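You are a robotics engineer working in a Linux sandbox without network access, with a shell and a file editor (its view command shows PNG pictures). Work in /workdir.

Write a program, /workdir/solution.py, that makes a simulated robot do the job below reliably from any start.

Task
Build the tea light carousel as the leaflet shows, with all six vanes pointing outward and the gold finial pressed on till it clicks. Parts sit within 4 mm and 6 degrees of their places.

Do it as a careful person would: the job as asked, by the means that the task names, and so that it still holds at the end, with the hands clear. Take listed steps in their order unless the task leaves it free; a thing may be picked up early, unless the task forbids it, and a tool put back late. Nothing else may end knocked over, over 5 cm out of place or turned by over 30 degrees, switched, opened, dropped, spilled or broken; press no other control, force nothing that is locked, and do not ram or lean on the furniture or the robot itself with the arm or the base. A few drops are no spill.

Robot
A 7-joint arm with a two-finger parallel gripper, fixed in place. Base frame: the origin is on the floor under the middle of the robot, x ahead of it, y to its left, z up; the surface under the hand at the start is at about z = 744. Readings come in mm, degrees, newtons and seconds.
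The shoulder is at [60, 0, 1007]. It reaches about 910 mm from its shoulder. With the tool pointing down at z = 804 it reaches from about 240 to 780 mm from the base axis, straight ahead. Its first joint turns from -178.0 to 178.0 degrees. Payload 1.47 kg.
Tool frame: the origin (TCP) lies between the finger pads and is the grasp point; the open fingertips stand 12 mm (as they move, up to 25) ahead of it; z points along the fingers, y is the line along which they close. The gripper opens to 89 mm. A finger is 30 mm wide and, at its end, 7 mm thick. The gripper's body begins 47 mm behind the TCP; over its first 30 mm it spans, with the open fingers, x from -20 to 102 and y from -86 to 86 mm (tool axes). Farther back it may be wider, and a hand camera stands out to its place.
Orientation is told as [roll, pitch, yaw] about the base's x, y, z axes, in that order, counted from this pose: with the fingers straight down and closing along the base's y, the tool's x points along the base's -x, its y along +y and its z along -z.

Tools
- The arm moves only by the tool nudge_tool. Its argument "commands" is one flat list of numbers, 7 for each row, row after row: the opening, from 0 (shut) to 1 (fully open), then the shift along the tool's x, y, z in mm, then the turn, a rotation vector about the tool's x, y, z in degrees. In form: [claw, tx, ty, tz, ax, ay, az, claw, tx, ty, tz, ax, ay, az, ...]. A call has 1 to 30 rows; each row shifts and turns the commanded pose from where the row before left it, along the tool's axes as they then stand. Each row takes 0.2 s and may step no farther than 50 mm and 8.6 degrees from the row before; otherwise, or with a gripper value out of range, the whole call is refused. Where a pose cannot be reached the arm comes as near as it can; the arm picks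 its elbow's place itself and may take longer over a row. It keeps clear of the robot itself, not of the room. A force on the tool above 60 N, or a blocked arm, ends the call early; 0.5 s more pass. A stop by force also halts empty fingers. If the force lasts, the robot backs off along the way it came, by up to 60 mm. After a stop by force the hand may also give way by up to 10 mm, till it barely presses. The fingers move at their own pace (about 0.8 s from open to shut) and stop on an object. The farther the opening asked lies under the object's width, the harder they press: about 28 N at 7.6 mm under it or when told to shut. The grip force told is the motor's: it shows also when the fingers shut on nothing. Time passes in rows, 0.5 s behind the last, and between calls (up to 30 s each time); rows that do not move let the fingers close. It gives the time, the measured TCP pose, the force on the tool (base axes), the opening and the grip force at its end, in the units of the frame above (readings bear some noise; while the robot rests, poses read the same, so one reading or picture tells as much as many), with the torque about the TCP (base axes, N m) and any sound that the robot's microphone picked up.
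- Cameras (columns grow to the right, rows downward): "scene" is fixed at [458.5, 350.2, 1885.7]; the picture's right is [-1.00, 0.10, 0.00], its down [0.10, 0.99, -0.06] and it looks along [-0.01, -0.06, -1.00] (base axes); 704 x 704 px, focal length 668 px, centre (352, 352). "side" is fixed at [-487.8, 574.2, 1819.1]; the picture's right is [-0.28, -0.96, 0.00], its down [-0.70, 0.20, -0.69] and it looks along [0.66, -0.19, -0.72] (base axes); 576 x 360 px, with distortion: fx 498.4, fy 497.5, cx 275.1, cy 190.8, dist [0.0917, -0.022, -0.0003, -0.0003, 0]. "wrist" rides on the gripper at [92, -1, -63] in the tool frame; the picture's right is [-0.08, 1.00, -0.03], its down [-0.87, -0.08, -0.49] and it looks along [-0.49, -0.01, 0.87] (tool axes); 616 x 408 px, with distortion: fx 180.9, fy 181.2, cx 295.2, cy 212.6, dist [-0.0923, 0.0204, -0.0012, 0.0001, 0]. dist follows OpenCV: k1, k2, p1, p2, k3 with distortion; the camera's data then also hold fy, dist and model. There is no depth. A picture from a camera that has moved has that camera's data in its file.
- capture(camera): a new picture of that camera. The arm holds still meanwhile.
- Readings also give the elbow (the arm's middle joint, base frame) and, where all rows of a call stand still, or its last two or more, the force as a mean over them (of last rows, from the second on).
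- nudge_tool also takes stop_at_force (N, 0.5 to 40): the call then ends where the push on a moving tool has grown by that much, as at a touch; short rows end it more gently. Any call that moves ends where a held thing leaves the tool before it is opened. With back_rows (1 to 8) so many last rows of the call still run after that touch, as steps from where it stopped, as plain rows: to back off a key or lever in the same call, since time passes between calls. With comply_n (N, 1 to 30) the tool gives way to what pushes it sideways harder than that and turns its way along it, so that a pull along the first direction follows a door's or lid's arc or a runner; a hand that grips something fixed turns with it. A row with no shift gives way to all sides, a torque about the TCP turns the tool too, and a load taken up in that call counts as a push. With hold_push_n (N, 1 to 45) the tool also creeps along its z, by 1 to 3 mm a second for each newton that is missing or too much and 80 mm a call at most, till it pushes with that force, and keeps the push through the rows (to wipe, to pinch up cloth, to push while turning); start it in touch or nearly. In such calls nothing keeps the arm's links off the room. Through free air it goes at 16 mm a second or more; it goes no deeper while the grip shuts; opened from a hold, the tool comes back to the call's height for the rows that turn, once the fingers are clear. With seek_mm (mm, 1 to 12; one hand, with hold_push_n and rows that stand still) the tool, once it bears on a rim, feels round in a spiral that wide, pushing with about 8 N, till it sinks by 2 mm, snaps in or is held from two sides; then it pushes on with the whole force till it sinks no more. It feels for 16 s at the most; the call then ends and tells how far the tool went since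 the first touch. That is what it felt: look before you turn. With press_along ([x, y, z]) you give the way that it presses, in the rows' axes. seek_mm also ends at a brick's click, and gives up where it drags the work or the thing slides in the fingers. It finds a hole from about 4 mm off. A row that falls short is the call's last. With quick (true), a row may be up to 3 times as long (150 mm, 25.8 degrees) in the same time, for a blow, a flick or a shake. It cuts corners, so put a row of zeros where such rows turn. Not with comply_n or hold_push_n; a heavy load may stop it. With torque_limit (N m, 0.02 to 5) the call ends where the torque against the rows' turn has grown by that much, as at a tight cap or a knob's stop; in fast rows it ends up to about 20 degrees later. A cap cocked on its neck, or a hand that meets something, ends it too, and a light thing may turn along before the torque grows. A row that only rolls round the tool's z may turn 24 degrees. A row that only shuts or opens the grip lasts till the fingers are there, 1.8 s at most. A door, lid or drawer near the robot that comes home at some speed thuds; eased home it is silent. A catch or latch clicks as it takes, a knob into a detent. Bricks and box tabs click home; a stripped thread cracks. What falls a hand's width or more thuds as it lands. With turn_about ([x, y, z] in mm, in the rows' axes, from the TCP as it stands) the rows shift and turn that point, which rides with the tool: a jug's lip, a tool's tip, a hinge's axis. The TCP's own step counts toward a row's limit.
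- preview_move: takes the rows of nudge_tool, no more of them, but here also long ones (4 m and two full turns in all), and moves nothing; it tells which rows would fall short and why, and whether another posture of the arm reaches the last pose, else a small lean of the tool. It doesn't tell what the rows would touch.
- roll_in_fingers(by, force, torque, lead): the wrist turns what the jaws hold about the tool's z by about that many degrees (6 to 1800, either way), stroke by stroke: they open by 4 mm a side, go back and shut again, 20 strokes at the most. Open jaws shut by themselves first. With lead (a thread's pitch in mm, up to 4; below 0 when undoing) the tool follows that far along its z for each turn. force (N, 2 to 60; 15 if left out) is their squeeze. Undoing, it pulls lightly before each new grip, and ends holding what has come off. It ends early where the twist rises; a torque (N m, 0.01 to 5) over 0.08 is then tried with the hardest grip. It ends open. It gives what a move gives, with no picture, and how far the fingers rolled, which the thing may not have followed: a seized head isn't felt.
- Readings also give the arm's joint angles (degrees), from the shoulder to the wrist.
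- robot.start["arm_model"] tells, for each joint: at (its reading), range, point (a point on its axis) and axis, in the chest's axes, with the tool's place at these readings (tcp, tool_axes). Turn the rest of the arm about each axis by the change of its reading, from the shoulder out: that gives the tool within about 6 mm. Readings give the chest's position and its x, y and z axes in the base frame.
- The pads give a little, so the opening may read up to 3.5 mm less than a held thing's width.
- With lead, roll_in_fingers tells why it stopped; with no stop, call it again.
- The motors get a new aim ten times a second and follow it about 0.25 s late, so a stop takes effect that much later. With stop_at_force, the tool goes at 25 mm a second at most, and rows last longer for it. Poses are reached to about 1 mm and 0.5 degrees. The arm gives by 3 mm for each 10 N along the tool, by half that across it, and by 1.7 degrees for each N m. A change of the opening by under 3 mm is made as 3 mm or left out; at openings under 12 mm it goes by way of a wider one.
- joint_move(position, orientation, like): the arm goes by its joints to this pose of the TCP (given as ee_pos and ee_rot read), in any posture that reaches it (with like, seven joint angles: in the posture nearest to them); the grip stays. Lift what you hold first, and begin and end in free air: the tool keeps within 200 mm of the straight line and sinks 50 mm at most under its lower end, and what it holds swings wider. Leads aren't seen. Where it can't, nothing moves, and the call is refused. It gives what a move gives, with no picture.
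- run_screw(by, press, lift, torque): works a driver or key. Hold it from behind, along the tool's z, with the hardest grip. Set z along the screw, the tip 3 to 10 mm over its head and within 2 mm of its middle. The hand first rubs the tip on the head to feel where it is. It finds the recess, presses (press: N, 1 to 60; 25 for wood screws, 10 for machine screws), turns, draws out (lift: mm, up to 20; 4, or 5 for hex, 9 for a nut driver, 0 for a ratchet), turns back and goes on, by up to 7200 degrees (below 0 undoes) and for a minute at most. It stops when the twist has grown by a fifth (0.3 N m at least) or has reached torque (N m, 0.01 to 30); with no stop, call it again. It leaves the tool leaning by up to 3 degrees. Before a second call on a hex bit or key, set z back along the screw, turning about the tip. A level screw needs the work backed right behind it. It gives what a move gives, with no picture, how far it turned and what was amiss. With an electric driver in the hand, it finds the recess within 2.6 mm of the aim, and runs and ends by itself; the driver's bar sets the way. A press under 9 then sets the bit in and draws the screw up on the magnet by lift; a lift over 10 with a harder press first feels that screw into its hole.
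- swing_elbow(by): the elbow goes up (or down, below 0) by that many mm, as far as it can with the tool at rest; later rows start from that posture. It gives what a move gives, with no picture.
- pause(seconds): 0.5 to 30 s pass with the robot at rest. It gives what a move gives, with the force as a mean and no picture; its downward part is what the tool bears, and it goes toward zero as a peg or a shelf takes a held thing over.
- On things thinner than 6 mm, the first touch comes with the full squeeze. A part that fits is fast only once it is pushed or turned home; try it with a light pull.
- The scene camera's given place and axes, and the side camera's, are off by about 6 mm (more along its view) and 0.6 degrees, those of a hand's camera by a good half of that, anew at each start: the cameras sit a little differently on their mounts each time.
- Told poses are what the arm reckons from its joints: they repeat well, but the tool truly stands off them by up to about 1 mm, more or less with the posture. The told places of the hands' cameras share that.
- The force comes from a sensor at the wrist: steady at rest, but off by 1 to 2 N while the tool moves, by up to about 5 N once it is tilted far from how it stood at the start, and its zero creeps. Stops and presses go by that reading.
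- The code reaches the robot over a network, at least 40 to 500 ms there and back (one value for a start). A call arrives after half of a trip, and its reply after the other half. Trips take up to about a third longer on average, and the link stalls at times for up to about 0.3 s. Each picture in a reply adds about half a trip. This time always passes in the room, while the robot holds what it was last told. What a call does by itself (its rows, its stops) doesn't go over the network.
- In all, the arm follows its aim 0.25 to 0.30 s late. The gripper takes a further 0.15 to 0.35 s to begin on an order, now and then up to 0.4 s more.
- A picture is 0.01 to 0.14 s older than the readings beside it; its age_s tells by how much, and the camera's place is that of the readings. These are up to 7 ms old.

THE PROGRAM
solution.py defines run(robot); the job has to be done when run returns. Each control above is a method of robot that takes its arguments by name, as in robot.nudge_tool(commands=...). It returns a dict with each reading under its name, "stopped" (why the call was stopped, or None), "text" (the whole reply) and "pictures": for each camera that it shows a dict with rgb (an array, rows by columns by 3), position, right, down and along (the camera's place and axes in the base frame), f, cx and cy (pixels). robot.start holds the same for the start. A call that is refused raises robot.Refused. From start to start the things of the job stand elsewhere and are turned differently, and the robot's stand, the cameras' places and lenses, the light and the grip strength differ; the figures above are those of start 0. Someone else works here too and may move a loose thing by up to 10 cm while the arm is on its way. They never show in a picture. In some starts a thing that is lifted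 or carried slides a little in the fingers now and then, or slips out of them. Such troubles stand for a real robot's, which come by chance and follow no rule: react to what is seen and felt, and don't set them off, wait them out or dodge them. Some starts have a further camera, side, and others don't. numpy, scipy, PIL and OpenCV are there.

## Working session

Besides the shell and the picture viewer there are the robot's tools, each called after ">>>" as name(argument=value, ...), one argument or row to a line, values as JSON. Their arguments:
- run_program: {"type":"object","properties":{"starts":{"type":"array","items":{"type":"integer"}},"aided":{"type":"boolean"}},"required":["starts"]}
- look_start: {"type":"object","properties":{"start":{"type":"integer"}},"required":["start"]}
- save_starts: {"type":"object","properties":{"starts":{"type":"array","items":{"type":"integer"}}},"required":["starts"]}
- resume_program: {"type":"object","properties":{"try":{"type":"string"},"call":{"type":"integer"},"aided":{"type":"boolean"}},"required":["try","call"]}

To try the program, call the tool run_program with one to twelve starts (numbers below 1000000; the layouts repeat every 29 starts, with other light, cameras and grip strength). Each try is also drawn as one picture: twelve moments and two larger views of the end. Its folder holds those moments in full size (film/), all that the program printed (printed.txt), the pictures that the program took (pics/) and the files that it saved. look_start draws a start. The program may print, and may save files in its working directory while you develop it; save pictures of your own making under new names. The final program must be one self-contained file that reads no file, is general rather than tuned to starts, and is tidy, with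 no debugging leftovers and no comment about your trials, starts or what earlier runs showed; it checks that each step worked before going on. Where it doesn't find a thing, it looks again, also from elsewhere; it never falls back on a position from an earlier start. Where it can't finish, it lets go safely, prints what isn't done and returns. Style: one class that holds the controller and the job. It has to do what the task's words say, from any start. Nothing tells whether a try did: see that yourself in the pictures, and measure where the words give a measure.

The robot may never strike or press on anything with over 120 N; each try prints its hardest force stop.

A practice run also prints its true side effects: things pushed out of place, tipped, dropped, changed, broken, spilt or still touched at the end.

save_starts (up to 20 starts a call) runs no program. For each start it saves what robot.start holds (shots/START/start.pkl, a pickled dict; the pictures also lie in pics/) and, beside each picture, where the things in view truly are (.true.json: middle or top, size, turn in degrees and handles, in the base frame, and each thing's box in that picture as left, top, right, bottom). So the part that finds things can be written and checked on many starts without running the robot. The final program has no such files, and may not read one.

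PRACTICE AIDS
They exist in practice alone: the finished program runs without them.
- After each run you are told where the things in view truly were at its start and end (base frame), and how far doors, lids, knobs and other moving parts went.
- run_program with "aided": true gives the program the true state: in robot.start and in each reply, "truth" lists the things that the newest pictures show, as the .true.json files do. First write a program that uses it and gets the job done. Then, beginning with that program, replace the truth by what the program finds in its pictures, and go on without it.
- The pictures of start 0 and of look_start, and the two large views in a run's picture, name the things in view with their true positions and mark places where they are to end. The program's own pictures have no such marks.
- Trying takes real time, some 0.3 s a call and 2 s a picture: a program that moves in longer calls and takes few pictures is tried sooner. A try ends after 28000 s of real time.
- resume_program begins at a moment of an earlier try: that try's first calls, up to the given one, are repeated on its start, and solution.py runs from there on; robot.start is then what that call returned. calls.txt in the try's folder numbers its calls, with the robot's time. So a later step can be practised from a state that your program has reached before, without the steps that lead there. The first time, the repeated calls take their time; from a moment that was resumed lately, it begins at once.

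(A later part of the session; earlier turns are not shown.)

>>> run_program(
  starts=[63,33],
)

```text
start 63: the program ran to its end; ended at 791 s after 486 calls; force stops 0; side effects: carousel light0 broken; carousel light1 broken; carousel light3 broken; picture: runs/031_start63/film.png
truly, at the start (base frame, mm): carousel base middle [479.0, 1.0, 762.0], turned -70.0 degrees; tea light middle [541.0, -387.0, 745.0], turned 139.0 degrees; tea light middle [395.0, -184.0, 745.0], turned -102.0 degrees; tea light middle [409.0, -313.0, 745.0], turned -158.0 degrees; tea light middle [311.0, 407.0, 745.0], turned -44.0 degrees; carousel spindle middle [611.0, -230.0, 844.0], turned 111.0 degrees; turntable middle [353.0, 203.0, 751.0], turned -81.0 degrees; fir tree middle [439.0, -194.0, 766.0], turned -98.0 degrees; fir tree middle [300.0, -166.0, 766.0], turned -160.0 degrees; fir tree middle [349.0, -375.0, 766.0], turned 113.0 degrees; fir tree middle [636.0, -46.0, 766.0], turned 126.0 degrees; vane hub middle [631.0, -452.0, 745.0], turned 167.0 degrees; wooden vane middle [477.0, 534.0, 744.0], turned 146.0 degrees; wooden vane middle [500.0, 373.0, 764.0], turned 8.0 degrees; wooden vane middle [508.0, 321.0, 764.0], turned 8.0 degrees; wooden vane middle [261.0, 268.0, 744.0], turned -94.0 degrees
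truly, at the end (base frame, mm): carousel base middle [479.0, 1.0, 762.0], turned -70.0 degrees; tea light middle [541.0, -387.0, 745.0], turned 139.0 degrees; tea light middle [396.0, -184.0, 745.0], turned -102.0 degrees; tea light middle [408.0, -313.0, 745.0], turned -158.0 degrees; tea light middle [311.0, 408.0, 745.0], turned -44.0 degrees; carousel spindle middle [611.0, -230.0, 844.0], turned 111.0 degrees; turntable middle [353.0, 203.0, 751.0], turned -81.0 degrees; fir tree middle [439.0, -194.0, 766.0], turned -98.0 degrees; fir tree middle [300.0, -166.0, 766.0], turned -160.0 degrees; fir tree middle [349.0, -375.0, 766.0], turned 113.0 degrees; fir tree middle [636.0, -46.0, 766.0], turned 126.0 degrees; vane hub middle [631.0, -452.0, 745.0], turned 167.0 degrees; wooden vane middle [477.0, 534.0, 744.0], turned 146.0 degrees; wooden vane middle [500.0, 373.0, 764.0], turned 8.0 degrees; wooden vane middle [508.0, 321.0, 764.0], turned 8.0 degrees; wooden vane middle [261.0, 268.0, 744.0], turned -94.0 degrees

start 33: the program ran to its end; ended at 405 s after 284 calls; force stops 0; side effects: carousel light2 broken; carousel light3 broken; picture: runs/031_start33/film.png
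truly, at the start (base frame, mm): carousel base middle [595.0, 297.0, 755.0], turned -50.0 degrees; tea light middle [708.0, 19.0, 738.0], turned 155.0 degrees; tea light middle [301.0, 267.0, 738.0], turned 11.0 degrees; tea light middle [781.0, -103.0, 738.0], turned 23.0 degrees; tea light middle [371.0, 223.0, 738.0], turned 124.0 degrees; carousel spindle middle [642.0, 141.0, 837.0], turned -31.0 degrees; turntable middle [270.0, 366.0, 744.0], turned -26.0 degrees; fir tree middle [778.0, 188.0, 759.0], turned 85.0 degrees; fir tree middle [494.0, -21.0, 759.0], turned -60.0 degrees; fir tree middle [584.0, -18.0, 759.0], turned -98.0 degrees; fir tree middle [416.0, 75.0, 759.0], turned -173.0 degrees; vane hub middle [434.0, 263.0, 738.0], turned 150.0 degrees; wooden vane middle [407.0, 637.0, 737.0], turned 73.0 degrees; wooden vane middle [122.0, 578.0, 738.0], turned -69.0 degrees; wooden vane middle [271.0, 752.0, 737.0], turned 71.0 degrees; wooden vane middle [236.0, 504.0, 737.0], turned 35.0 degrees
truly, at the end (base frame, mm): carousel base middle [595.0, 297.0, 755.0], turned -50.0 degrees; tea light middle [708.0, 19.0, 738.0], turned 155.0 degrees; tea light middle [366.0, 333.0, 738.0], turned 11.0 degrees; tea light middle [781.0, -104.0, 738.0], turned 23.0 degrees; tea light middle [371.0, 223.0, 738.0], turned 124.0 degrees; carousel spindle middle [642.0, 141.0, 837.0], turned -31.0 degrees; turntable middle [270.0, 366.0, 744.0], turned -26.0 degrees; fir tree middle [778.0, 188.0, 759.0], turned 85.0 degrees; fir tree middle [494.0, -21.0, 759.0], turned -60.0 degrees; fir tree middle [584.0, -18.0, 759.0], turned -98.0 degrees; fir tree middle [416.0, 75.0, 759.0], turned -173.0 degrees; vane hub middle [434.0, 263.0, 738.0], turned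 150.0 degrees; wooden vane middle [407.0, 637.0, 737.0], turned 73.0 degrees; wooden vane middle [122.0, 578.0, 738.0], turned -69.0 degrees; wooden vane middle [271.0, 752.0, 737.0], turned 71.0 degrees; wooden vane middle [236.0, 504.0, 737.0], turned 35.0 degrees
```

```bash
cd /workdir && ls runs | tail -20 && grep -h RESULT runs/031_*/printed.txt; cat /tmp/ex.py
```

```text
026_start40
026_start41
026_start42
027_start43
027_start44
027_start45
027_start46
027_start47
027_start48
027_start58
027_start60
027_start61
027_start62
027_start63
029_start33
029_start37
029_start63
030_start63
031_start33
031_start63
RESULT 0 [302. 267. 731.] 146 low -1.8/0.1; light -1.0/0.0; roll BREAK at 0 [[-2.2, 0.0]] -2.2
RESULT 1 [372. 223. 733.] 146 light -1.0/0.0; roll BREAK at 0 [[-2.7, 0.1]] -2.7
RESULT 2 [708.  21. 734.] 146 roll -1.0/2.2; six -2.9/7.0; low BREAK at 0 [[-2.7, 0.0]] -2.7
RESULT 3 [ 781. -103.  733.] 146 six -2.9/7.3; full BREAK at 0 [[-11.8, 18.4]] -13.9
RESULT 0 [ 396. -184.  738.] 34 low -1.0/2.8; light -1.0/1.5; roll -0.7/2.8; six -2.7/8.3; full BREAK at 0 [[-10.6, 24.5]] -15.1
RESULT 1 [ 409. -313.  738.] 146 light -1.0/1.6; roll -0.7/3.3; six -3.4/5.9; low BREAK at 0 [[-2.7, 0.0]] -2.7
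RESULT 2 [311. 408. 738.] 146 roll -0.7/3.1; six -2.7/8.3; low -1.8/0.1; light -1.8/0.0; full BREAK at 0 [[-11.8, 23.2]] -15.8
RESULT 3 [ 541. -387.  738.] 146 six -3.0/8.6; full BREAK at 0 [[-13.8, 27.8]] -17.4
UPTO='spindle'
YAW=[((541,-387),139),((395,-184),-102),((409,-313),-158),((311,407),-44),((708,19),155),((301,267),11),((781,-103),23),((371,223),124)]
OPT=dict(base=([2.4],0,0),low=([2.4],-4,0),light=([-1.6,1.5],0,0),six=([6],0,0),full=([40],0,0),roll=([2.4],0,4))
ORDER=['low light roll six full base','light roll six low full base','roll six low light full base','six full low roll light base']
def _pick(s,t,g,views):
    s.k=getattr(s,'k',-1)+1;SF=lambda o:Carousel.set_fingers(s,max(o,0));W=g.width
    yaw=min(YAW,key=lambda e:np.linalg.norm(t.pose.p[:2]-e[0]))[1]
    O=[(Pose(t.pose.p,rz(yaw+a))@x.pose,x.opening,x.cost+(a%180<90)) for a in (146.25,326.25,33.75,213.75) for x in s.grasps(t.name,t.pose) if x.firm]
    pose=O[s.choose(O,t)[1]][0];s.travel(above(pose,65));s.glide(above(pose,20),pace=15);out=[];bad=False
    for name in ORDER[s.k].split():
        qs,up,roll=OPT[name];s.glide(pose.raised(up)@Pose(20*UP,rx(roll))@Pose(-20*UP),pace=4);got=[]
        for cycle in range(10):
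            for q in qs: SF(W-q)
            stop=s.reply['stopped'];got.append((s.width-W,s.reply['grip_force']));s.rest(1)
            bad=stop or s.reply['stopped'] or s.width-W<-min(q,5)+0.35 and name!='light'
            if bad: out.append('%s BREAK at %d %s %.1f'%(name,cycle,np.round(got[-2:],1).tolist(),s.width-W))
            SF(W+12)
            if bad: break
        if bad: break
        out.append('%s %.1f/%.1f'%(name,*np.median(got,0)))
    print('RESULT',s.k,t.pose.p.round(),round(azimuth_of(pose.R[:,0])-yaw)%180,'; '.join(out))
    s.glide(above(pose,65),pace=10);t.bearer=s.the('base');t.slot=s.k
def _place(s): pass
Dbg.pick=_pick;Dbg.place=_place
```

```bash
cd /workdir && cat dev/head.py dev/geom.py dev/shapes.py dev/kin.py dev/view.py
```

```text
"""Builds the tea light carousel: tea lights, spindle, turntable, trees, hub, finial and vanes.

The scene camera finds the things by their colours. The wrist camera then lays a model's edges on each part
before it is picked, while it is held and after it is let go. Parts are lowered into their seats by feel.
"""
import copy
import re
from collections import Counter, namedtuple
from contextlib import suppress
from functools import cached_property, lru_cache, partial
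from itertools import islice, product

import cv2
import numpy as np
from scipy.optimize import least_squares
from scipy.spatial import ConvexHull, cKDTree
from scipy.spatial.transform import Rotation

UP = np.array([0.0, 0.0, 1.0])
FINGERS_DOWN = np.diag([-1.0, 1.0, -1.0])
FULL_OPENING = 88.8

# The robot's own mast, which the elbow has to keep away from.
MAST = np.array([-100.0, 165.0])

# The kit's measures in mm for a base of 224 mm, each from its part's own origin.
BASE_TOP, RING_TOP, SOCKET_TOP, RING_ORBIT = 19.7, 24.5, 49.5, 85.0
SPINDLE_FOOT, COLLAR_TOP, SHAFT_TOP, PIN_TOP, BLOCK_TOP = 34.0, 7.0, 141.6, 171.1, 40.0
DISC_TOP, PEG_TOP, PEG_ORBIT = 5.9, 14.6, 35.0
HUB_TOP, HOLE_ORBIT, FINIAL_TOP, BALL_RADIUS = 15.8, 20.0, 44.9, 9.65
STEM_HALF, VANE_PEG = 5.9, 19.4

# Colour classes: mean and spread of log(R/G), log(B/G) and log(G), each taken against the table's.
PAINTS = [
    ("table", (0.00, 0.00, 0.00), (0.06, 0.09, 0.25)),
    ("table", (0.04, -0.03, -0.45), (0.07, 0.11, 0.35)),
    ("green", (-0.47, -0.46, 0.00), (0.17, 0.19, 0.45)),
    ("red", (1.10, 0.18, -0.50), (0.22, 0.16, 0.42)),
    ("red", (0.72, 0.13, 0.05), (0.11, 0.12, 0.24)),
    ("wood", (0.37, -0.09, 0.55), (0.07, 0.10, 0.25)),
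    ("wood", (0.43, -0.24, 0.15), (0.07, 0.11, 0.28)),
    ("brown", (0.50, 0.00, -0.45), (0.10, 0.13, 0.36)),
    ("brown", (0.41, 0.07, 0.00), (0.06, 0.08, 0.22)),
    ("gold", (0.45, -0.85, 0.20), (0.12, 0.35, 0.50)),
    ("white", (0.22, 0.15, 0.75), (0.05, 0.08, 0.28)),
    ("grey", (0.18, 0.15, -0.40), (0.07, 0.10, 0.70)),
]

ROUND = ("base", "turntable", "hub", "spindle", "tea light", "tree", "finial")
DISCS = ("hub", "tea light")
TALL = ("leaflet", "base", "block", "spindle")

# How far a thing may stray in x, y, z (mm) and about them (degrees), on the table or on other things.
SLIDING = (5, 5, 0.05, 0.02, 0.02, 5)
LEANING = (5, 5, 5, 8, 8, 5)

# Openings against a part's width: to let go of it, and the steps in which to shut on a tea light's thin cup.
RELEASE, GENTLY = 5.0, np.array([1.0, -2.4, -5.5])

# Where a part is offered to its seat, in mm toward the camera and across; a new look precedes each group.
SEARCH = ([(0, 0)], [(0, 0), (1.3, 0), (-1.3, 0)], [(0, 1.3), (0, -1.3), (2.6, 0), (-2.6, 0)])

# How often one step is tried.
TRIES = 12

Fit = namedtuple("Fit", "pose support supports covariance")

# The tool's pose in the part's frame; short is how far above its seat the part has to be let go.
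Grasp = namedtuple("Grasp", "pose width opening short cost firm")

# The leaflet's steps in their order: where each part sits on its bearer, and how deep it goes in.
Seat = namedtuple("Seat", "bearer height orbit depth")
STEPS = {
    "tea light": Seat("base", BASE_TOP, RING_ORBIT, RING_TOP - BASE_TOP),
    "spindle": Seat("base", BASE_TOP + SPINDLE_FOOT, 0, SOCKET_TOP - BASE_TOP),
    "turntable": Seat("spindle", COLLAR_TOP, 0, PIN_TOP - COLLAR_TOP),
    "tree": Seat("turntable", DISC_TOP, PEG_ORBIT, PEG_TOP - DISC_TOP),
    "hub": Seat("spindle", SHAFT_TOP, 0, PIN_TOP - SHAFT_TOP),
    "finial": Seat("hub", HUB_TOP, 0, PIN_TOP - SHAFT_TOP - HUB_TOP),
    "vane": Seat("hub", HUB_TOP + STEM_HALF, HOLE_ORBIT, VANE_PEG - STEM_HALF),
}


class Trouble(Exception):
    """A step did not go as planned."""


# A picture that shows nothing of use can also end in an empty mask or a singular fit.
TROUBLES = (Trouble, ValueError, cv2.error)


def unit(v):
    return v / np.maximum(np.linalg.norm(v, axis=-1, keepdims=True), 1e-12)


def best(scored):
    """Of (score, anything) pairs, the one with the highest score."""
    return max(scored, key=lambda pair: pair[0])


def turn(vector):
    """Rotation matrix of a rotation vector in degrees."""
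    return Rotation.from_rotvec(vector, degrees=True).as_matrix()


def turn_of(R):
    return Rotation.from_matrix(R).as_rotvec(degrees=True)


def rx(a):
    return turn([a, 0, 0])


def ry(a):
    return turn([0, a, 0])


def rz(a):
    return turn([0, 0, a])


def toward(azimuth):
    a = np.radians(azimuth)
    return np.stack([np.cos(a), np.sin(a), 0 * a], -1)


def azimuth_of(v):
    return float(np.degrees(np.arctan2(v[1], v[0])))


def wrap(angle, period=360.0):
    return (angle + period / 2) % period - period / 2


def hand(azimuth, lean=0.0):
    """Fingers down with the camera toward the azimuth; a positive lean lowers the camera."""
    return rz(azimuth) @ np.diag([1.0, -1.0, -1.0]) @ ry(-lean)
class Pose:
    """A place and axes; poses chain with @."""

    def __init__(self, p=(0, 0, 0), R=None):
        self.p = np.array(p, float)
        self.R = np.eye(3) if R is None else np.array(R, float)

    def __matmul__(self, other):
        return Pose(self.p + self.R @ other.p, self.R @ other.R)

    def __call__(self, points):
        return np.asarray(points, float) @ self.R.T + self.p

    def inv(self):
        return Pose(-self.p @ self.R, self.R.T)

    def shifted(self, by):
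        return Pose(self.p + by, self.R)

    def raised(self, by):
        return self.shifted(by * UP)

    def twisted(self, twist):
        """Shifted by twist[:3] and turned about its own place by twist[3:], in outer axes."""
        return Pose(self.p + twist[:3], turn(twist[3:]) @ self.R)


class Solid:
    """A convex body lofted through polygons, with points along its edges."""

    def __init__(self, rings, paint, pitch=2.0, mark=False):
        rings = np.array(rings, float)
        self.rings, self.paint, self.pitch, self.mark = rings, paint, pitch, mark
        self.corners = rings.reshape(-1, 3)
        self.middle = middle = self.corners.mean(0)
        self.radius = np.linalg.norm(self.corners - middle, axis=1).max()
        after = np.roll(rings, -1, 1)

        def outward(normals, at):
            return unit(normals) * np.sign(((at - middle) * normals).sum(-1, keepdims=True))

        sides = outward(np.cross(after[1:] - rings[:-1], rings[1:] - after[:-1]), rings[:-1])
        ends = rings[[0, -1]]
        caps = outward(np.cross(ends, np.roll(ends, -1, 1)).sum(1), ends[:, 0])
        self.normals = np.vstack([sides.reshape(-1, 3), caps])
        self.offsets = (self.normals * np.vstack([rings[:-1].reshape(-1, 3), ends[:, 0]])).sum(1)
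        tiers = np.concatenate([np.broadcast_to(caps[0], sides[:1].shape), sides,
                                np.broadcast_to(caps[1], sides[:1].shape)])
        around = np.stack([rings, after, tiers[:-1], tiers[1:]], 2)
        along = np.stack([rings[:-1], rings[1:], sides, np.roll(sides, 1, 1)], 2)
        if mark:
            edges = around[-1][:, [0, 1, 3, 3]]
        else:
            edges = np.vstack([around.reshape(-1, 4, 3), along.reshape(-1, 4, 3)])
        counts = np.maximum(1, (np.linalg.norm(edges[:, 1] - edges[:, 0], axis=1) / pitch + 0.437).astype(int))
        share = np.concatenate([(np.arange(n) + 0.5) / n for n in counts])[:, None]
        a, b, left, right = np.repeat(edges, counts, 0).transpose(1, 0, 2)
        self.edges = np.stack([a + share * (b - a), unit(b - a), left, right], 1)

    def placed(self, pose):
        return Solid(pose(self.rings), self.paint, self.pitch, self.mark)

    def distance(self, points):
        return (points @ self.normals.T - self.offsets).max(-1)

    def hides(self, points, eye, grow):
        """Which points this body, grown by so much, hides from the eye."""
        start = points @ self.normals.T - self.offsets - grow
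        slope = (eye - points) @ self.normals.T
        at = -start / np.where(np.abs(slope) < 1e-9, 1e-9, slope)
        enters = np.where(slope <= -1e-9, at, 0).max(1, initial=0)
        leaves = np.where(slope > -1e-9, at, 1).min(1, initial=1)
        return enters < leaves


def lathe(profile, paint, at=(0, 0), sides=None, **more):
    """A round body from (radius, height) pairs."""
    sides = sides or int(np.clip(10 * np.sqrt(max(r for r, _ in profile)) + 0.37, 16, 96))
    circle = toward(np.arange(sides) * 360 / sides)
    return Solid([r * circle + [at[0], at[1], z] for r, z in profile], paint, **more)


def prism(outline, low, high, paint, **more):
    return Solid([[(x, y, z) for x, y in outline] for z in (low, high)], paint, **more)


def box(xs, ys, zs, paint, **more):
    return prism([(xs[0], ys[0]), (xs[1], ys[0]), (xs[1], ys[1]), (xs[0], ys[1])], *zs, paint, **more)


def round_hole(radius, z, at=(0, 0)):
    return lathe([(radius, z - 0.1), (radius, z)], "hole", at, mark=True)


def square_hole(x, half, z):
    return box((x - half, x + half), (-half, half), (z - 0.1, z), "hole", mark=True)


class Shape:
    """A union of convex bodies, with the rims of its holes as marks. Edges count up to span from its axis."""

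    def __init__(self, parts, scale=1.0, creases=True, span=np.inf):
        self.parts = [Solid(s.rings * scale, s.paint, s.pitch * scale, s.mark) for s in parts]
        self.solids = [s for s in self.parts if not s.mark]
        edges = np.vstack([s.edges for s in self.parts])
        paints = np.concatenate([[s.paint] * len(s.edges) for s in self.parts])
        near = np.hypot(*edges[:, 0, :2].T) < span
        self.edges, self.paints = edges[near], paints[near]
        fold = (self.edges[:, 2] * self.edges[:, 3]).sum(1)
        self.sharp = creases & (fold < 0.82) | (self.paints == "hole")
        self.corners = np.vstack([s.corners for s in self.solids])
        self.middle = (self.corners.min(0) + self.corners.max(0)) / 2
        self.radius = np.linalg.norm(self.corners - self.middle, axis=1).max()

    def hides(self, points, eye, grow):
        hidden, rays = np.zeros(len(points), bool), unit(points - eye)
        for solid in self.solids:
            to_middle = solid.middle - eye
            ask = ~hidden & (to_middle @ to_middle - (rays @ to_middle) ** 2 < (solid.radius + 2 * abs(grow)) ** 2)
            if ask.any():
                hidden[ask] = solid.hides(points[ask], eye, grow)
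        return hidden

    def seen_edges(self, pose, view, blockers=(), among=True):
        """Indices of the edge points that show as lines in the view."""
        eye = pose.inv()(view.at)
        facing = ((eye - self.edges[:, :1]) * self.edges[:, 2:]).sum(2) > 0
        index = np.flatnonzero(among & np.where(self.sharp, facing.any(1), facing[:, 0] != facing[:, 1]))
        index = index[view.shows(pose(self.edges[index, 0]))]
        index = index[~self.hides(self.edges[index, 0], eye, -0.12)]
        for shape, place in blockers:
            local = place.inv()
            index = index[~shape.hides((local @ pose)(self.edges[index, 0]), local(view.at), 1.2)]
        return index
def ball(radius, z):
    return [(max(radius * np.cos(a), 0.05), z + radius * np.sin(a)) for a in np.radians(np.arange(-90, 91, 15))]


def resting(z=0.0, pitch=0.0, roll=0.0):
    return Pose([0, 0, z], ry(pitch) @ rx(roll))


class Kind:
    """One sort of thing: its shape, its main colour and the ways in which it can lie, or lean on something.

    period is the turn about its own z that leaves it unchanged, 0 for any turn."""

    def __init__(self, name, scale, parts, paint, count=1, period=0, rests=(resting(),), face=None):
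        self.name, self.paint, self.count, self.period = name, paint, count, period
        self.shape = Shape(parts, scale)
        self.rests = [Pose(rest.p * scale, rest.R) for rest in rests]
        slants = product((-15, 30), (-30, 150)) if name == "vane" else product((20, 45, 70), [0])
        self.slants = [self.grounded(resting(0, pitch, roll)) for pitch, roll in slants]
        painted = Shape(face, scale).solids if face else [s for s in self.shape.solids if s.paint == paint]
        self.patches = [np.vstack([s.corners, s.edges[::7, 0]]) for s in painted]

    def face(self, pose):
        """The convex patches, as points, that show the thing's colour. A tea light is bright only where it faces up."""
        if self.name != "tea light":
            return self.patches
        heights = self.shape.corners @ (np.sign(pose.R[2, 2]) * UP if abs(pose.R[2, 2]) > 0.4 else pose.R[2])
        return [self.shape.corners[heights > heights.max() - 2.5]]

    def grounded(self, pose):
        return pose.raised(-pose(self.shape.corners)[:, 2].min())

    def centred(self, rest):
        """A way of lying, with the thing's middle over the origin."""
        return rest.shifted(-rest(self.shape.middle) * [1, 1, 0])

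    def yaws(self, rest, spot):
        """The turns that are worth trying for one that lies at a spot."""
        if self.name == "leaflet":
            return azimuth_of(spot) + np.arange(-70, 71, 10)
        if rest.R[2, 2] < 0.9999:
            return np.arange(0, 360, 10)
        return [0] if self.name in ROUND else np.arange(0, self.period, 10)


def make_kinds(scale):
    """The kit and the things around it, in mm for a base of 224 mm."""
    quarters = toward(np.arange(0, 360, 90))
    base = [lathe([(112, 0), (112, 16.5), (109.3, 19.7)], "red"),
            lathe([(9, 19.7), (9, SOCKET_TOP)], "gold"), round_hole(5.95, SOCKET_TOP)]
    for at in RING_ORBIT * quarters:
        base += [lathe([(23.05, 19.7), (23.05, 24.5)], "gold", at), round_hole(20.6, 24.5, at)]
    spindle = [lathe([(3, -SPINDLE_FOOT), (4, 2 - SPINDLE_FOOT), (4, 0)], "gold"), lathe([(12, 0), (12, COLLAR_TOP)], "wood"),
               lathe([(7, COLLAR_TOP), (7, SHAFT_TOP - 2), (6, SHAFT_TOP)], "wood", pitch=3),
               lathe([(3.9, SHAFT_TOP), (3.9, PIN_TOP - 2), (2.9, PIN_TOP)], "gold")]
    turntable = [lathe([(48.9, 0), (48.9, DISC_TOP)], "white"), lathe([(13, DISC_TOP), (13, 27.7)], "white"),
                 round_hole(7.5, 27.7)]
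    turntable += [lathe([(2.9, DISC_TOP), (2.9, PEG_TOP - 1), (2.3, PEG_TOP)], "wood", at)
                  for at in PEG_ORBIT * quarters]
    tree = [lathe([(10.95, 0), (10.95, 16)], "wood"), lathe([(10.65, 16), (6, 29.7)], "green"),
            lathe([(8.9, 29.7), (3.95, 43.7)], "green"), lathe([(6.8, 43.7), (0.6, 58)], "green")]
    hub = [lathe([(28.5, 0), (28.5, HUB_TOP)], "red")]
    hub += [square_hole(HOLE_ORBIT, half, z).placed(Pose(R=rz(a)))
            for a in range(0, 360, 60) for half, z in ((4.65, HUB_TOP), (3.5, HUB_TOP - 1.3))]
    finial = [lathe([(9.95, 0), (9.95, 24), (5.4, 26.8)], "gold"), lathe(ball(BALL_RADIUS, FINIAL_TOP - BALL_RADIUS), "gold")]
    square = np.array([(-1, -1, 0), (1, -1, 0), (1, 1, 0), (-1, 1, 0)])
    blade = [(31.4, -9), (88.1, -22.8), (100, -14.9), (100, 14.9), (88.1, 22.8), (31.4, 9)]
    vane = [box((-4.9, 37.1), (-5.4, 5.4), (-STEM_HALF, STEM_HALF), "wood"),
            Solid([half * square - z * UP for half, z in ((2.3, VANE_PEG), (3, VANE_PEG - 1), (3, STEM_HALF))], "wood"),
< truncated lines 341-609 >
... self.size = np.array(self.rgb.shape[1::-1])
        self.at = np.array(picture["position"], float)
        self.R = Rotation.from_matrix(np.stack([picture[k] for k in ("right", "down", "along")], 1)).as_matrix()
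        self.f = np.array([picture["f"], picture.get("fy", picture["f"])], float)
        self.centre = np.array([picture["cx"], picture["cy"]], float) - 0.5
        self.dist = np.array(picture.get("dist", np.zeros(5)), float)
        radii = np.linspace(0, 3, 301)
        bent = radii * (1 + radii**2 * (self.dist[0] + radii**2 * (self.dist[1] + radii**2 * self.dist[4])))
        sound = np.cumprod((np.gradient(bent, radii) > 0.3) & (bent < 0.9 * self.size.max() / self.f[0])) > 0
        self.widest = radii[sound][-1]
        self.robot = []

    def moved(self, pose):
        other = copy.copy(self)
        other.at, other.R = pose.p, pose.R
        return other

    @property
    def pose(self):
        return Pose(self.at, self.R)

    def behind(self, blockers):
        """The same picture with more that stands in the way."""
        other = copy.copy(self)
        other.robot = [*self.robot, *blockers]
        return other

    def within(self, frame):
        """The same picture with everything told in another frame."""
        other = self.moved(frame.inv() @ self.pose)
        other.robot = [(shape, frame.inv() @ pose) for shape, pose in self.robot]
        return other

    def project(self, points):
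        c = (points - self.at) @ self.R
        depth = np.maximum(c[..., 2], np.hypot(c[..., 0], c[..., 1]) / 6 + 1e-6)
        x, y = c[..., 0] / depth, c[..., 1] / depth
        k1, k2, p1, p2, k3 = self.dist
        r2 = np.minimum(x * x + y * y, self.widest**2)
        k = 1 + r2 * (k1 + r2 * (k2 + r2 * k3))
        bent = np.stack([x * k + 2 * p1 * x * y + p2 * (r2 + 2 * x * x),
                         y * k + p1 * (r2 + 2 * y * y) + 2 * p2 * x * y], -1)
        return bent * self.f + self.centre

    def rays(self, pixels):
        bent = ((np.asarray(pixels, float) - self.centre) / self.f).reshape(-1, 1, 2)
        xy = cv2.undistortPointsIter(bent, np.eye(3), self.dist, None, None, (cv2.TERM_CRITERIA_COUNT, 20, 0))[:, 0]
        return unit(np.c_[xy, np.ones(len(xy))] @ self.R.T)

    def on_level(self, pixels, z):
        """Where the pixels' rays come down to a height; far away for those that do not."""
        rays = self.rays(pixels)
        return self.at + rays * (abs(self.at[2] - z) / np.maximum(-rays[:, 2:], 1e-3))

    def shows(self, points, border=4):
        pixels = self.project(points)
        ahead = (points - self.at) @ self.R[:, 2] > 8
        return ahead & ((pixels >= border) & (pixels < self.size - 1 - border)).all(-1)

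    def pixels_per_mm(self, point):
        return self.f[0] / max((point - self.at) @ self.R[:, 2], 40)

    @cached_property
    def paints(self):
        """For each colour class, how likely each pixel is of it. A sheen on gold or brown counts with it."""
        logs = np.log(cv2.GaussianBlur(self.rgb, (0, 0), 0.7) + 4)
        tones = np.dstack([logs[..., 0] - logs[..., 1], logs[..., 2] - logs[..., 1], logs[..., 1]])
        some = tones[::3, ::3].reshape(-1, 3)
        green = some[(some[:, 0] + 0.35 * some[:, 1] < -0.11) & (some[:, 1] > -0.55) & (some[:, 2] > 3.4)]
        tones -= np.median(green, 0) if len(green) > 200 else np.array([-0.18, -0.25, 4.45], np.float32)
        odds = {}
        for name, mean, spread in PAINTS:
            away = (((tones - np.float32(mean)) / np.float32(spread)) ** 2).sum(2)
            odds[name] = odds.get(name, 0) + (1 + away / 12) ** -7.5 / np.float32(np.prod(spread))
        odds["white"] += 1e3 * (self.rgb.min(2) > 232)
        total = sum(odds.values()) + 1e-12
        paints = {name: odd / total for name, odd in odds.items()}
        near_gold = np.minimum(1, 4 * cv2.GaussianBlur(paints["gold"], (0, 0), 2.5))
        near_brown = np.minimum(1, 4 * cv2.GaussianBlur(paints["brown"], (0, 0), 6))
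        paints["brown"] += (paints["wood"] + paints["white"]) * near_brown * np.clip((0.5 - tones[..., 2]) / 0.15, 0, 1)
        paints["gold"], paints["wood"] = paints["gold"] + paints["wood"] * near_gold, paints["wood"] + 0.7 * paints["gold"]
        return paints

    def painted(self, paint):
        """The picture with nothing in it but one colour's patches."""
        other = copy.copy(self)
        other.rgb = np.dstack([200 * (self.paints[paint] > 0.3)] * 3).astype(np.float32)
        other.rgb = cv2.GaussianBlur(cv2.morphologyEx(other.rgb, cv2.MORPH_CLOSE, np.ones((9, 9))), (0, 0), 1)
        return other

    def table_mask(self):
        felt = cv2.morphologyEx((self.paints["table"] > 0.5).astype(np.uint8), cv2.MORPH_OPEN, np.ones((9, 9)))
        _, labels, stats, _ = cv2.connectedComponentsWithStats(felt)
        areas, mask = stats[1:, cv2.CC_STAT_AREA], np.zeros_like(felt)
        if len(areas):
            large = np.isin(labels, 1 + np.flatnonzero(areas > 0.1 * areas.max()))
            cv2.fillConvexPoly(mask, cv2.convexHull(cv2.findNonZero(large.astype(np.uint8))), 1)
        return mask > 0

    def balls_mask(self, centres, radii):
        mask = np.zeros(self.size[::-1], np.uint8)
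        for centre, radius in zip(centres, radii):
            cv2.circle(mask, self.project(centre).astype(int).tolist(), int(radius * self.pixels_per_mm(centre)), 1, -1)
        return mask > 0

    def outline(self, bodies, pose, pad=0):
        """The mask of convex bodies, given by their points, and the pixel of its corner."""
        hulls = [np.clip(self.project(pose(points)), -200, self.size + 200) for points in bodies]
        corner = np.floor(np.vstack(hulls).min(0)).astype(int) - pad
        size = np.ceil(np.vstack(hulls).max(0)).astype(int) + pad + 1 - corner
        fine = np.zeros(3 * size[::-1], np.uint8)
        for hull in hulls:
            cv2.fillConvexPoly(fine, cv2.convexHull(np.round(3 * (hull - corner) + 1).astype(np.int32)), 1)
        return fine[1::3, 1::3] > 0, corner

    def covered_by(self, solids, pose, grow):
        bodies = [np.vstack([solid.corners, solid.edges[::5, 0]]) for solid in solids]
        bodies = [points[unit(pose(points) - self.at) @ self.R[:, 2] > 0.15] for points in bodies]
        if not any(map(len, bodies)):
            return np.zeros(self.size[::-1], bool)
        mask, corner = self.outline(filter(len, bodies), pose, grow)
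        return crop(grown(mask, grow).astype(np.uint8), -corner, self.size) > 0

    def gripper_mask(self, grow):
        shape, pose = self.robot[0]
        return self.covered_by(shape.solids, pose, grow)

    def share(self, kind, pose, hidden, paint=None):
        """The share of a thing's outline that has its colour, or another; nan where the place does not show."""
        mask, corner = self.outline(kind.face(pose), pose)
        shown = mask & (crop((~hidden).astype(np.uint8), corner, mask.shape[::-1]) > 0)
        painted = crop(self.paints[paint or kind.paint], corner, mask.shape[::-1])
        return painted[shown].mean() if shown.sum() > 0.5 * mask.sum() else np.nan

    def lacks(self, thing, hidden, least):
        """Whether a thing has left its place: a part's colour is missing there, or the table shows in another's."""
        if thing.name in STEPS:
            return self.share(thing.kind, thing.pose, hidden) < least
        return 1 - self.share(thing.kind, thing.pose, hidden, "table") < least + 0.2

    def is_plain(self, solid, pose):
        """Whether the picture is smooth where a small body ought to show; None if that is out of sight."""
        logs = np.log(self.rgb.mean(2) + 4)
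        detail = np.abs(cv2.GaussianBlur(logs, (0, 0), 0.9) - cv2.GaussianBlur(logs, (0, 0), 2.0))
        mask = self.covered_by([solid], pose, 0)
        shown = mask & ~self.gripper_mask(4)
        return detail[shown].max() < 0.033 if shown.sum() > 0.9 * mask.sum() else None

    def slide(self, kind, pose, likeness, reach):
        """Slides a thing on its level to where its colour fills its outline best; gives the score too."""
        middle = pose(np.vstack(kind.face(pose)).mean(0))
        zoom = self.pixels_per_mm(middle)
        rim, reach = int(np.clip(4 * zoom, 2, 6)), int(np.ceil(reach * zoom))
        mask, corner = self.outline(kind.face(pose), pose, rim)
        ring = grown(mask, rim) & ~mask
        kernel = (mask / max(mask.sum(), 1) - 0.7 * ring / max(ring.sum(), 1)).astype(np.float32)
        window = crop(likeness, corner - reach, np.array(mask.shape[::-1]) + 2 * reach)
        _, score, _, best = cv2.minMaxLoc(cv2.matchTemplate(window, kernel, cv2.TM_CCORR))
        pixel = self.project(middle)
        before, after = self.on_level([pixel, pixel + best - reach], middle[2])
        return score, pose.shifted((after - before) * [1, 1, 0])

    def match_edges(self, points, tangents, reach):
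        """For model edge points: the picture's nearest edge as an offset along a normal, a weight, a polarity."""
        pixels = self.project(points)
        along = unit(self.project(points + 0.2 * tangents) - pixels)
        across = along[:, ::-1] * [1, -1]
        span = np.ceil(2 * reach + 1.5)
        steps = np.arange(-span, span + 0.1, 0.5)
        grid = (pixels[:, None, None] + steps[:, None, None] * across[:, None, None]
                + np.array([-1.0, 0, 1])[:, None] * along[:, None, None])
        colours = sample(self.rgb, grid).mean(2)
        change = colours[:, 2:] - colours[:, :-2]
        grey = change.mean(2)
        slope = np.sqrt(grey**2 + 2 * ((change - grey[..., None]) ** 2).sum(2))
        steps, before, here, after = steps[2:-2], slope[:, :-2], slope[:, 1:-1], slope[:, 2:]
        merit = np.where((here >= before) & (here > after), here / (here + 15), 0) * np.exp(-0.5 * (steps / reach) ** 2)
        peak = np.arange(len(points)), merit.argmax(1)
        a, b, c = before[peak], here[peak], after[peak]
        offset = steps[peak[1]] + 0.25 * np.clip((c - a) / np.maximum(2 * b - a - c, 1e-6), -1, 1)
        weight = np.clip((b - 3) / 9, 0, 1) * (merit[peak] > 0)
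        pairs = cKDTree(pixels).query_pairs(4.0, output_type="ndarray")
        i, j = pairs.T
        apart = np.abs(((pixels[i] - pixels[j]) * across[i]).sum(1))
        alone = np.ones(len(points))
        alone[pairs[(np.abs((along[i] * along[j]).sum(1)) > 0.9) & (apart > 0.8) & (apart < 2.8)]] = 0.3
        return offset, across, weight, alone, grey[:, 1:-1][peak] / np.maximum(b, 1e-6)

    def edge_motion(self, points, across, pivot):
        """Pixels that edge points move along their normals for a twist of their body."""
        pixels = self.project(points)
        pull = np.stack([((self.project(points + 0.01 * e) - pixels) * across).sum(1) / 0.01 for e in np.eye(3)], 1)
        return np.hstack([pull, np.radians(np.cross(points - pivot, pull))])

    def best_turn(self, kind, pose, blockers, shape=None):
        """The turn of a round thing about its axis at which its holes, pegs, rings or, in its shape, riders show."""
        shape, period, scores = shape or kind.shape, 360 if shape else kind.period, []
        angles = np.arange(-period / 2, period / 2, 2.5)
        for turned in (pose @ Pose(R=rz(angle)) for angle in angles):
            index = shape.seen_edges(turned, self, [*self.robot, *blockers], shape.paints != kind.paint)
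            if len(index) < 12:
                scores.append(0)
                continue
            offset, _, weight, _, _ = self.match_edges(turned(shape.edges[index, 0]), shape.edges[index, 1] @ turned.R.T, 1.5)
            scores.append((weight * np.exp(-((offset / 1.5) ** 2))).sum() / (len(index) + 10))
        return pose @ Pose(R=rz(angles[np.argmax(scores - np.abs(angles) / 5000)]))

    def search(self, kind, likeness, level):
        """Scored poses for a kind of thing at the patches of its colour, the best for each patch and way of lying."""
        count, labels, stats, middles = cv2.connectedComponentsWithStats((likeness > 0.5).astype(np.uint8))
        found = []
        for stat, middle in zip(stats[1:], middles[1:]):
            for rest in kind.rests if stat[cv2.CC_STAT_AREA] >= 12 else ():
                centre = rest(max(kind.face(rest), key=lambda points: np.ptp(points, axis=0).sum()).mean(0))
                spot = self.on_level([middle], level + centre[2])[0]
                if np.linalg.norm(spot - self.at) > 2500:
                    continue

                def lying(yaw):
                    return Pose(spot, rz(yaw)) @ rest.shifted(-centre)

                if not 0.3 < stat[cv2.CC_STAT_AREA] / max(self.outline(kind.face(rest), lying(0))[0].sum(), 1) < 5:
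                    continue
                yaws = kind.yaws(rest, spot)
                tries = [self.slide(kind, lying(yaw), likeness, 4 + 0.4 * kind.shape.radius) for yaw in yaws]
                pose = best(tries)[1]
                pivot = pose(kind.shape.middle)
                turns = [Pose(pivot, rz(a)) @ pose.shifted(-pivot) for a in ([0] if len(yaws) == 1 else range(-6, 7, 2))]
                found.append(best(self.slide(kind, p, likeness, 8) for p in turns))
        return found


def fit(views, shape, pose, spread, blockers=(), prior=None, reaches=(3, 2, 1.5, 1, 1)):
    """Lays a shape's edges on those in the pictures.

    spread is how far each twist may stray from the prior, or a matrix whose columns are such twists.
    The support is the share of the edges that the pictures bear out; supports tells it for each."""
    prior, stiffness = prior or pose, 25 * np.eye(7)
    spread = np.diag(spread) if np.ndim(spread) == 1 else spread
    stiffness[:6, :6] = np.linalg.inv(spread @ spread.T)
    for step, reach in enumerate(reaches):
        if step % 2 == 0:
            seen = [shape.seen_edges(pose, view, [*view.robot, *blockers]) for view in views]
        information = stiffness.copy()
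        pull = -stiffness @ np.r_[pose.p - prior.p, turn_of(pose.R @ prior.R.T), 0]
        borne, expected = np.zeros(len(views)), np.full(len(views), 5.0)
        for number, (view, index) in enumerate(zip(views, seen)):
            if len(index) < 12:
                continue
            points = pose(shape.edges[index, 0])
            offset, across, weight, alone, polarity = view.match_edges(points, shape.edges[index, 1] @ pose.R.T, reach)
            borne[number] = (alone * weight * np.exp(-((offset / 0.8) ** 2))).sum()
            expected[number] += alone.sum()
            weight = alone * weight / (1 + (offset / (0.6 * reach)) ** 2) ** 2
            weight *= 4 * min(1, 80 / max(weight.sum(), 1))
            J = np.c_[view.edge_motion(points, across, pose.p), polarity]
            information += J.T @ (J * weight[:, None])
            pull += J.T @ (weight * offset)
        pose = pose.twisted(np.linalg.solve(information, pull)[:6])
    return Fit(pose, borne.sum() / expected.sum(), borne / expected, np.linalg.inv(information)[:6, :6])
```

```bash
cd /workdir && ls runs/031_start33; cat runs/031_start33/printed.txt | cut -c1-250 | tail -40; cat dev/q
```

```text
calls.txt
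film
film.png
log.pkl
pics
printed.txt
solution.py
start.pkl
 
 
 
 
 
 
 
 
 
 
 
 
 
 
 
 
 
 
 
 
 
 
 
 
 
 
 
 
 
 
 
 
 
 
 
 
 
 
 

#!/usr/bin/env python3
# short digest of runs: q [run numbers]
import sys,glob,re
ds=sorted(glob.glob('/workdir/runs/%s*'%(sys.argv[1] if sys.argv[1:] else sorted(glob.glob('/workdir/runs/*'))[-1].split('/')[-1][:3])))
for d in ds:
    print('##',d.split('/')[-1]);part=''
    for l in open(d+'/printed.txt'):
        l=re.sub(r' +',' ',l.rstrip());l=re.sub(r'^(\d+) \d+s',r'\1',l);w=l.split()
        if not w: continue
        nums=[float(x) for x in re.findall(r'-?\d+\.?\d*',l)];k=w[1] if len(w)>1 and w[0].isdigit() else w[0]
        if k=='=====': part=w[2][:4];continue
        if k=='!' and 'touch []' in l: continue
        if k=='sight' and nums[1]>0.55 or k=='fingers' and 'F' in l or k=='survey' and '{}' in l: continue
        if k=='plan' and w[2]=='True': continue
        if k=='recognise' and 'True' in l and nums[1]>0.6 and abs(nums[5])+abs(nums[6])<8: continue
        if k=='feel' and ('True' in l or abs(nums[3])<3.5): continue
        if k=='inhand' and 'False' in l and max(map(abs,nums[1:7]))<2 and (len(nums)<8 or nums[-1]>0.4): continue
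        if k=='inhand' and max(map(abs,nums[1:4]))<0.8 and max(map(abs,nums[4:7]))<3.5 and (len(nums)<8 or nums[-1]>0.35): continue
        if k=='REFUSED' and 'no way' in l or k=='feel' and part=='fini' and nums[3]<9: continue
        if k=='calibrated': l=l[:45]
        if k=='bearer' and max(map(abs,nums[1:7]))<2.5 and max(nums[9:])>0.5: continue
        if k=='seat' and nums[1]>0.5 and max(map(abs,nums[2:5]))<1.8 and max(map(abs,nums[5:8]))<3.3: continue
        if k=='plan' or k=='calibrated' or k=='!' and 'snap' in l or 'left the fingers' in l: continue
        if k=='seat' and nums[1]>0.4 and max(map(abs,nums[2:5]))<2.2 and max(map(abs,nums[5:8]))<5.5: continue
        if k=='bearer' and max(map(abs,nums[1:7]))<4 and max(nums[9:])>0.5: continue
        if k=='inhand' and 'True' in l and nums[-1]>0.45: continue
        if k=='feel' and -9<nums[3]<-5: continue
        if k=='recognise' and 'reach' in l: continue
        if k=='!' and 'SIMDROP' in l: print(part,w[1],'DROP',l.split('z ')[1].split()[0],end='; ');continue
        if k=='PUTDOWN': print(part,w[0],'PD',end='; ');continue
        print(part,re.sub(r'stopped in row \d+: the held thing ','',l)[:150])
```

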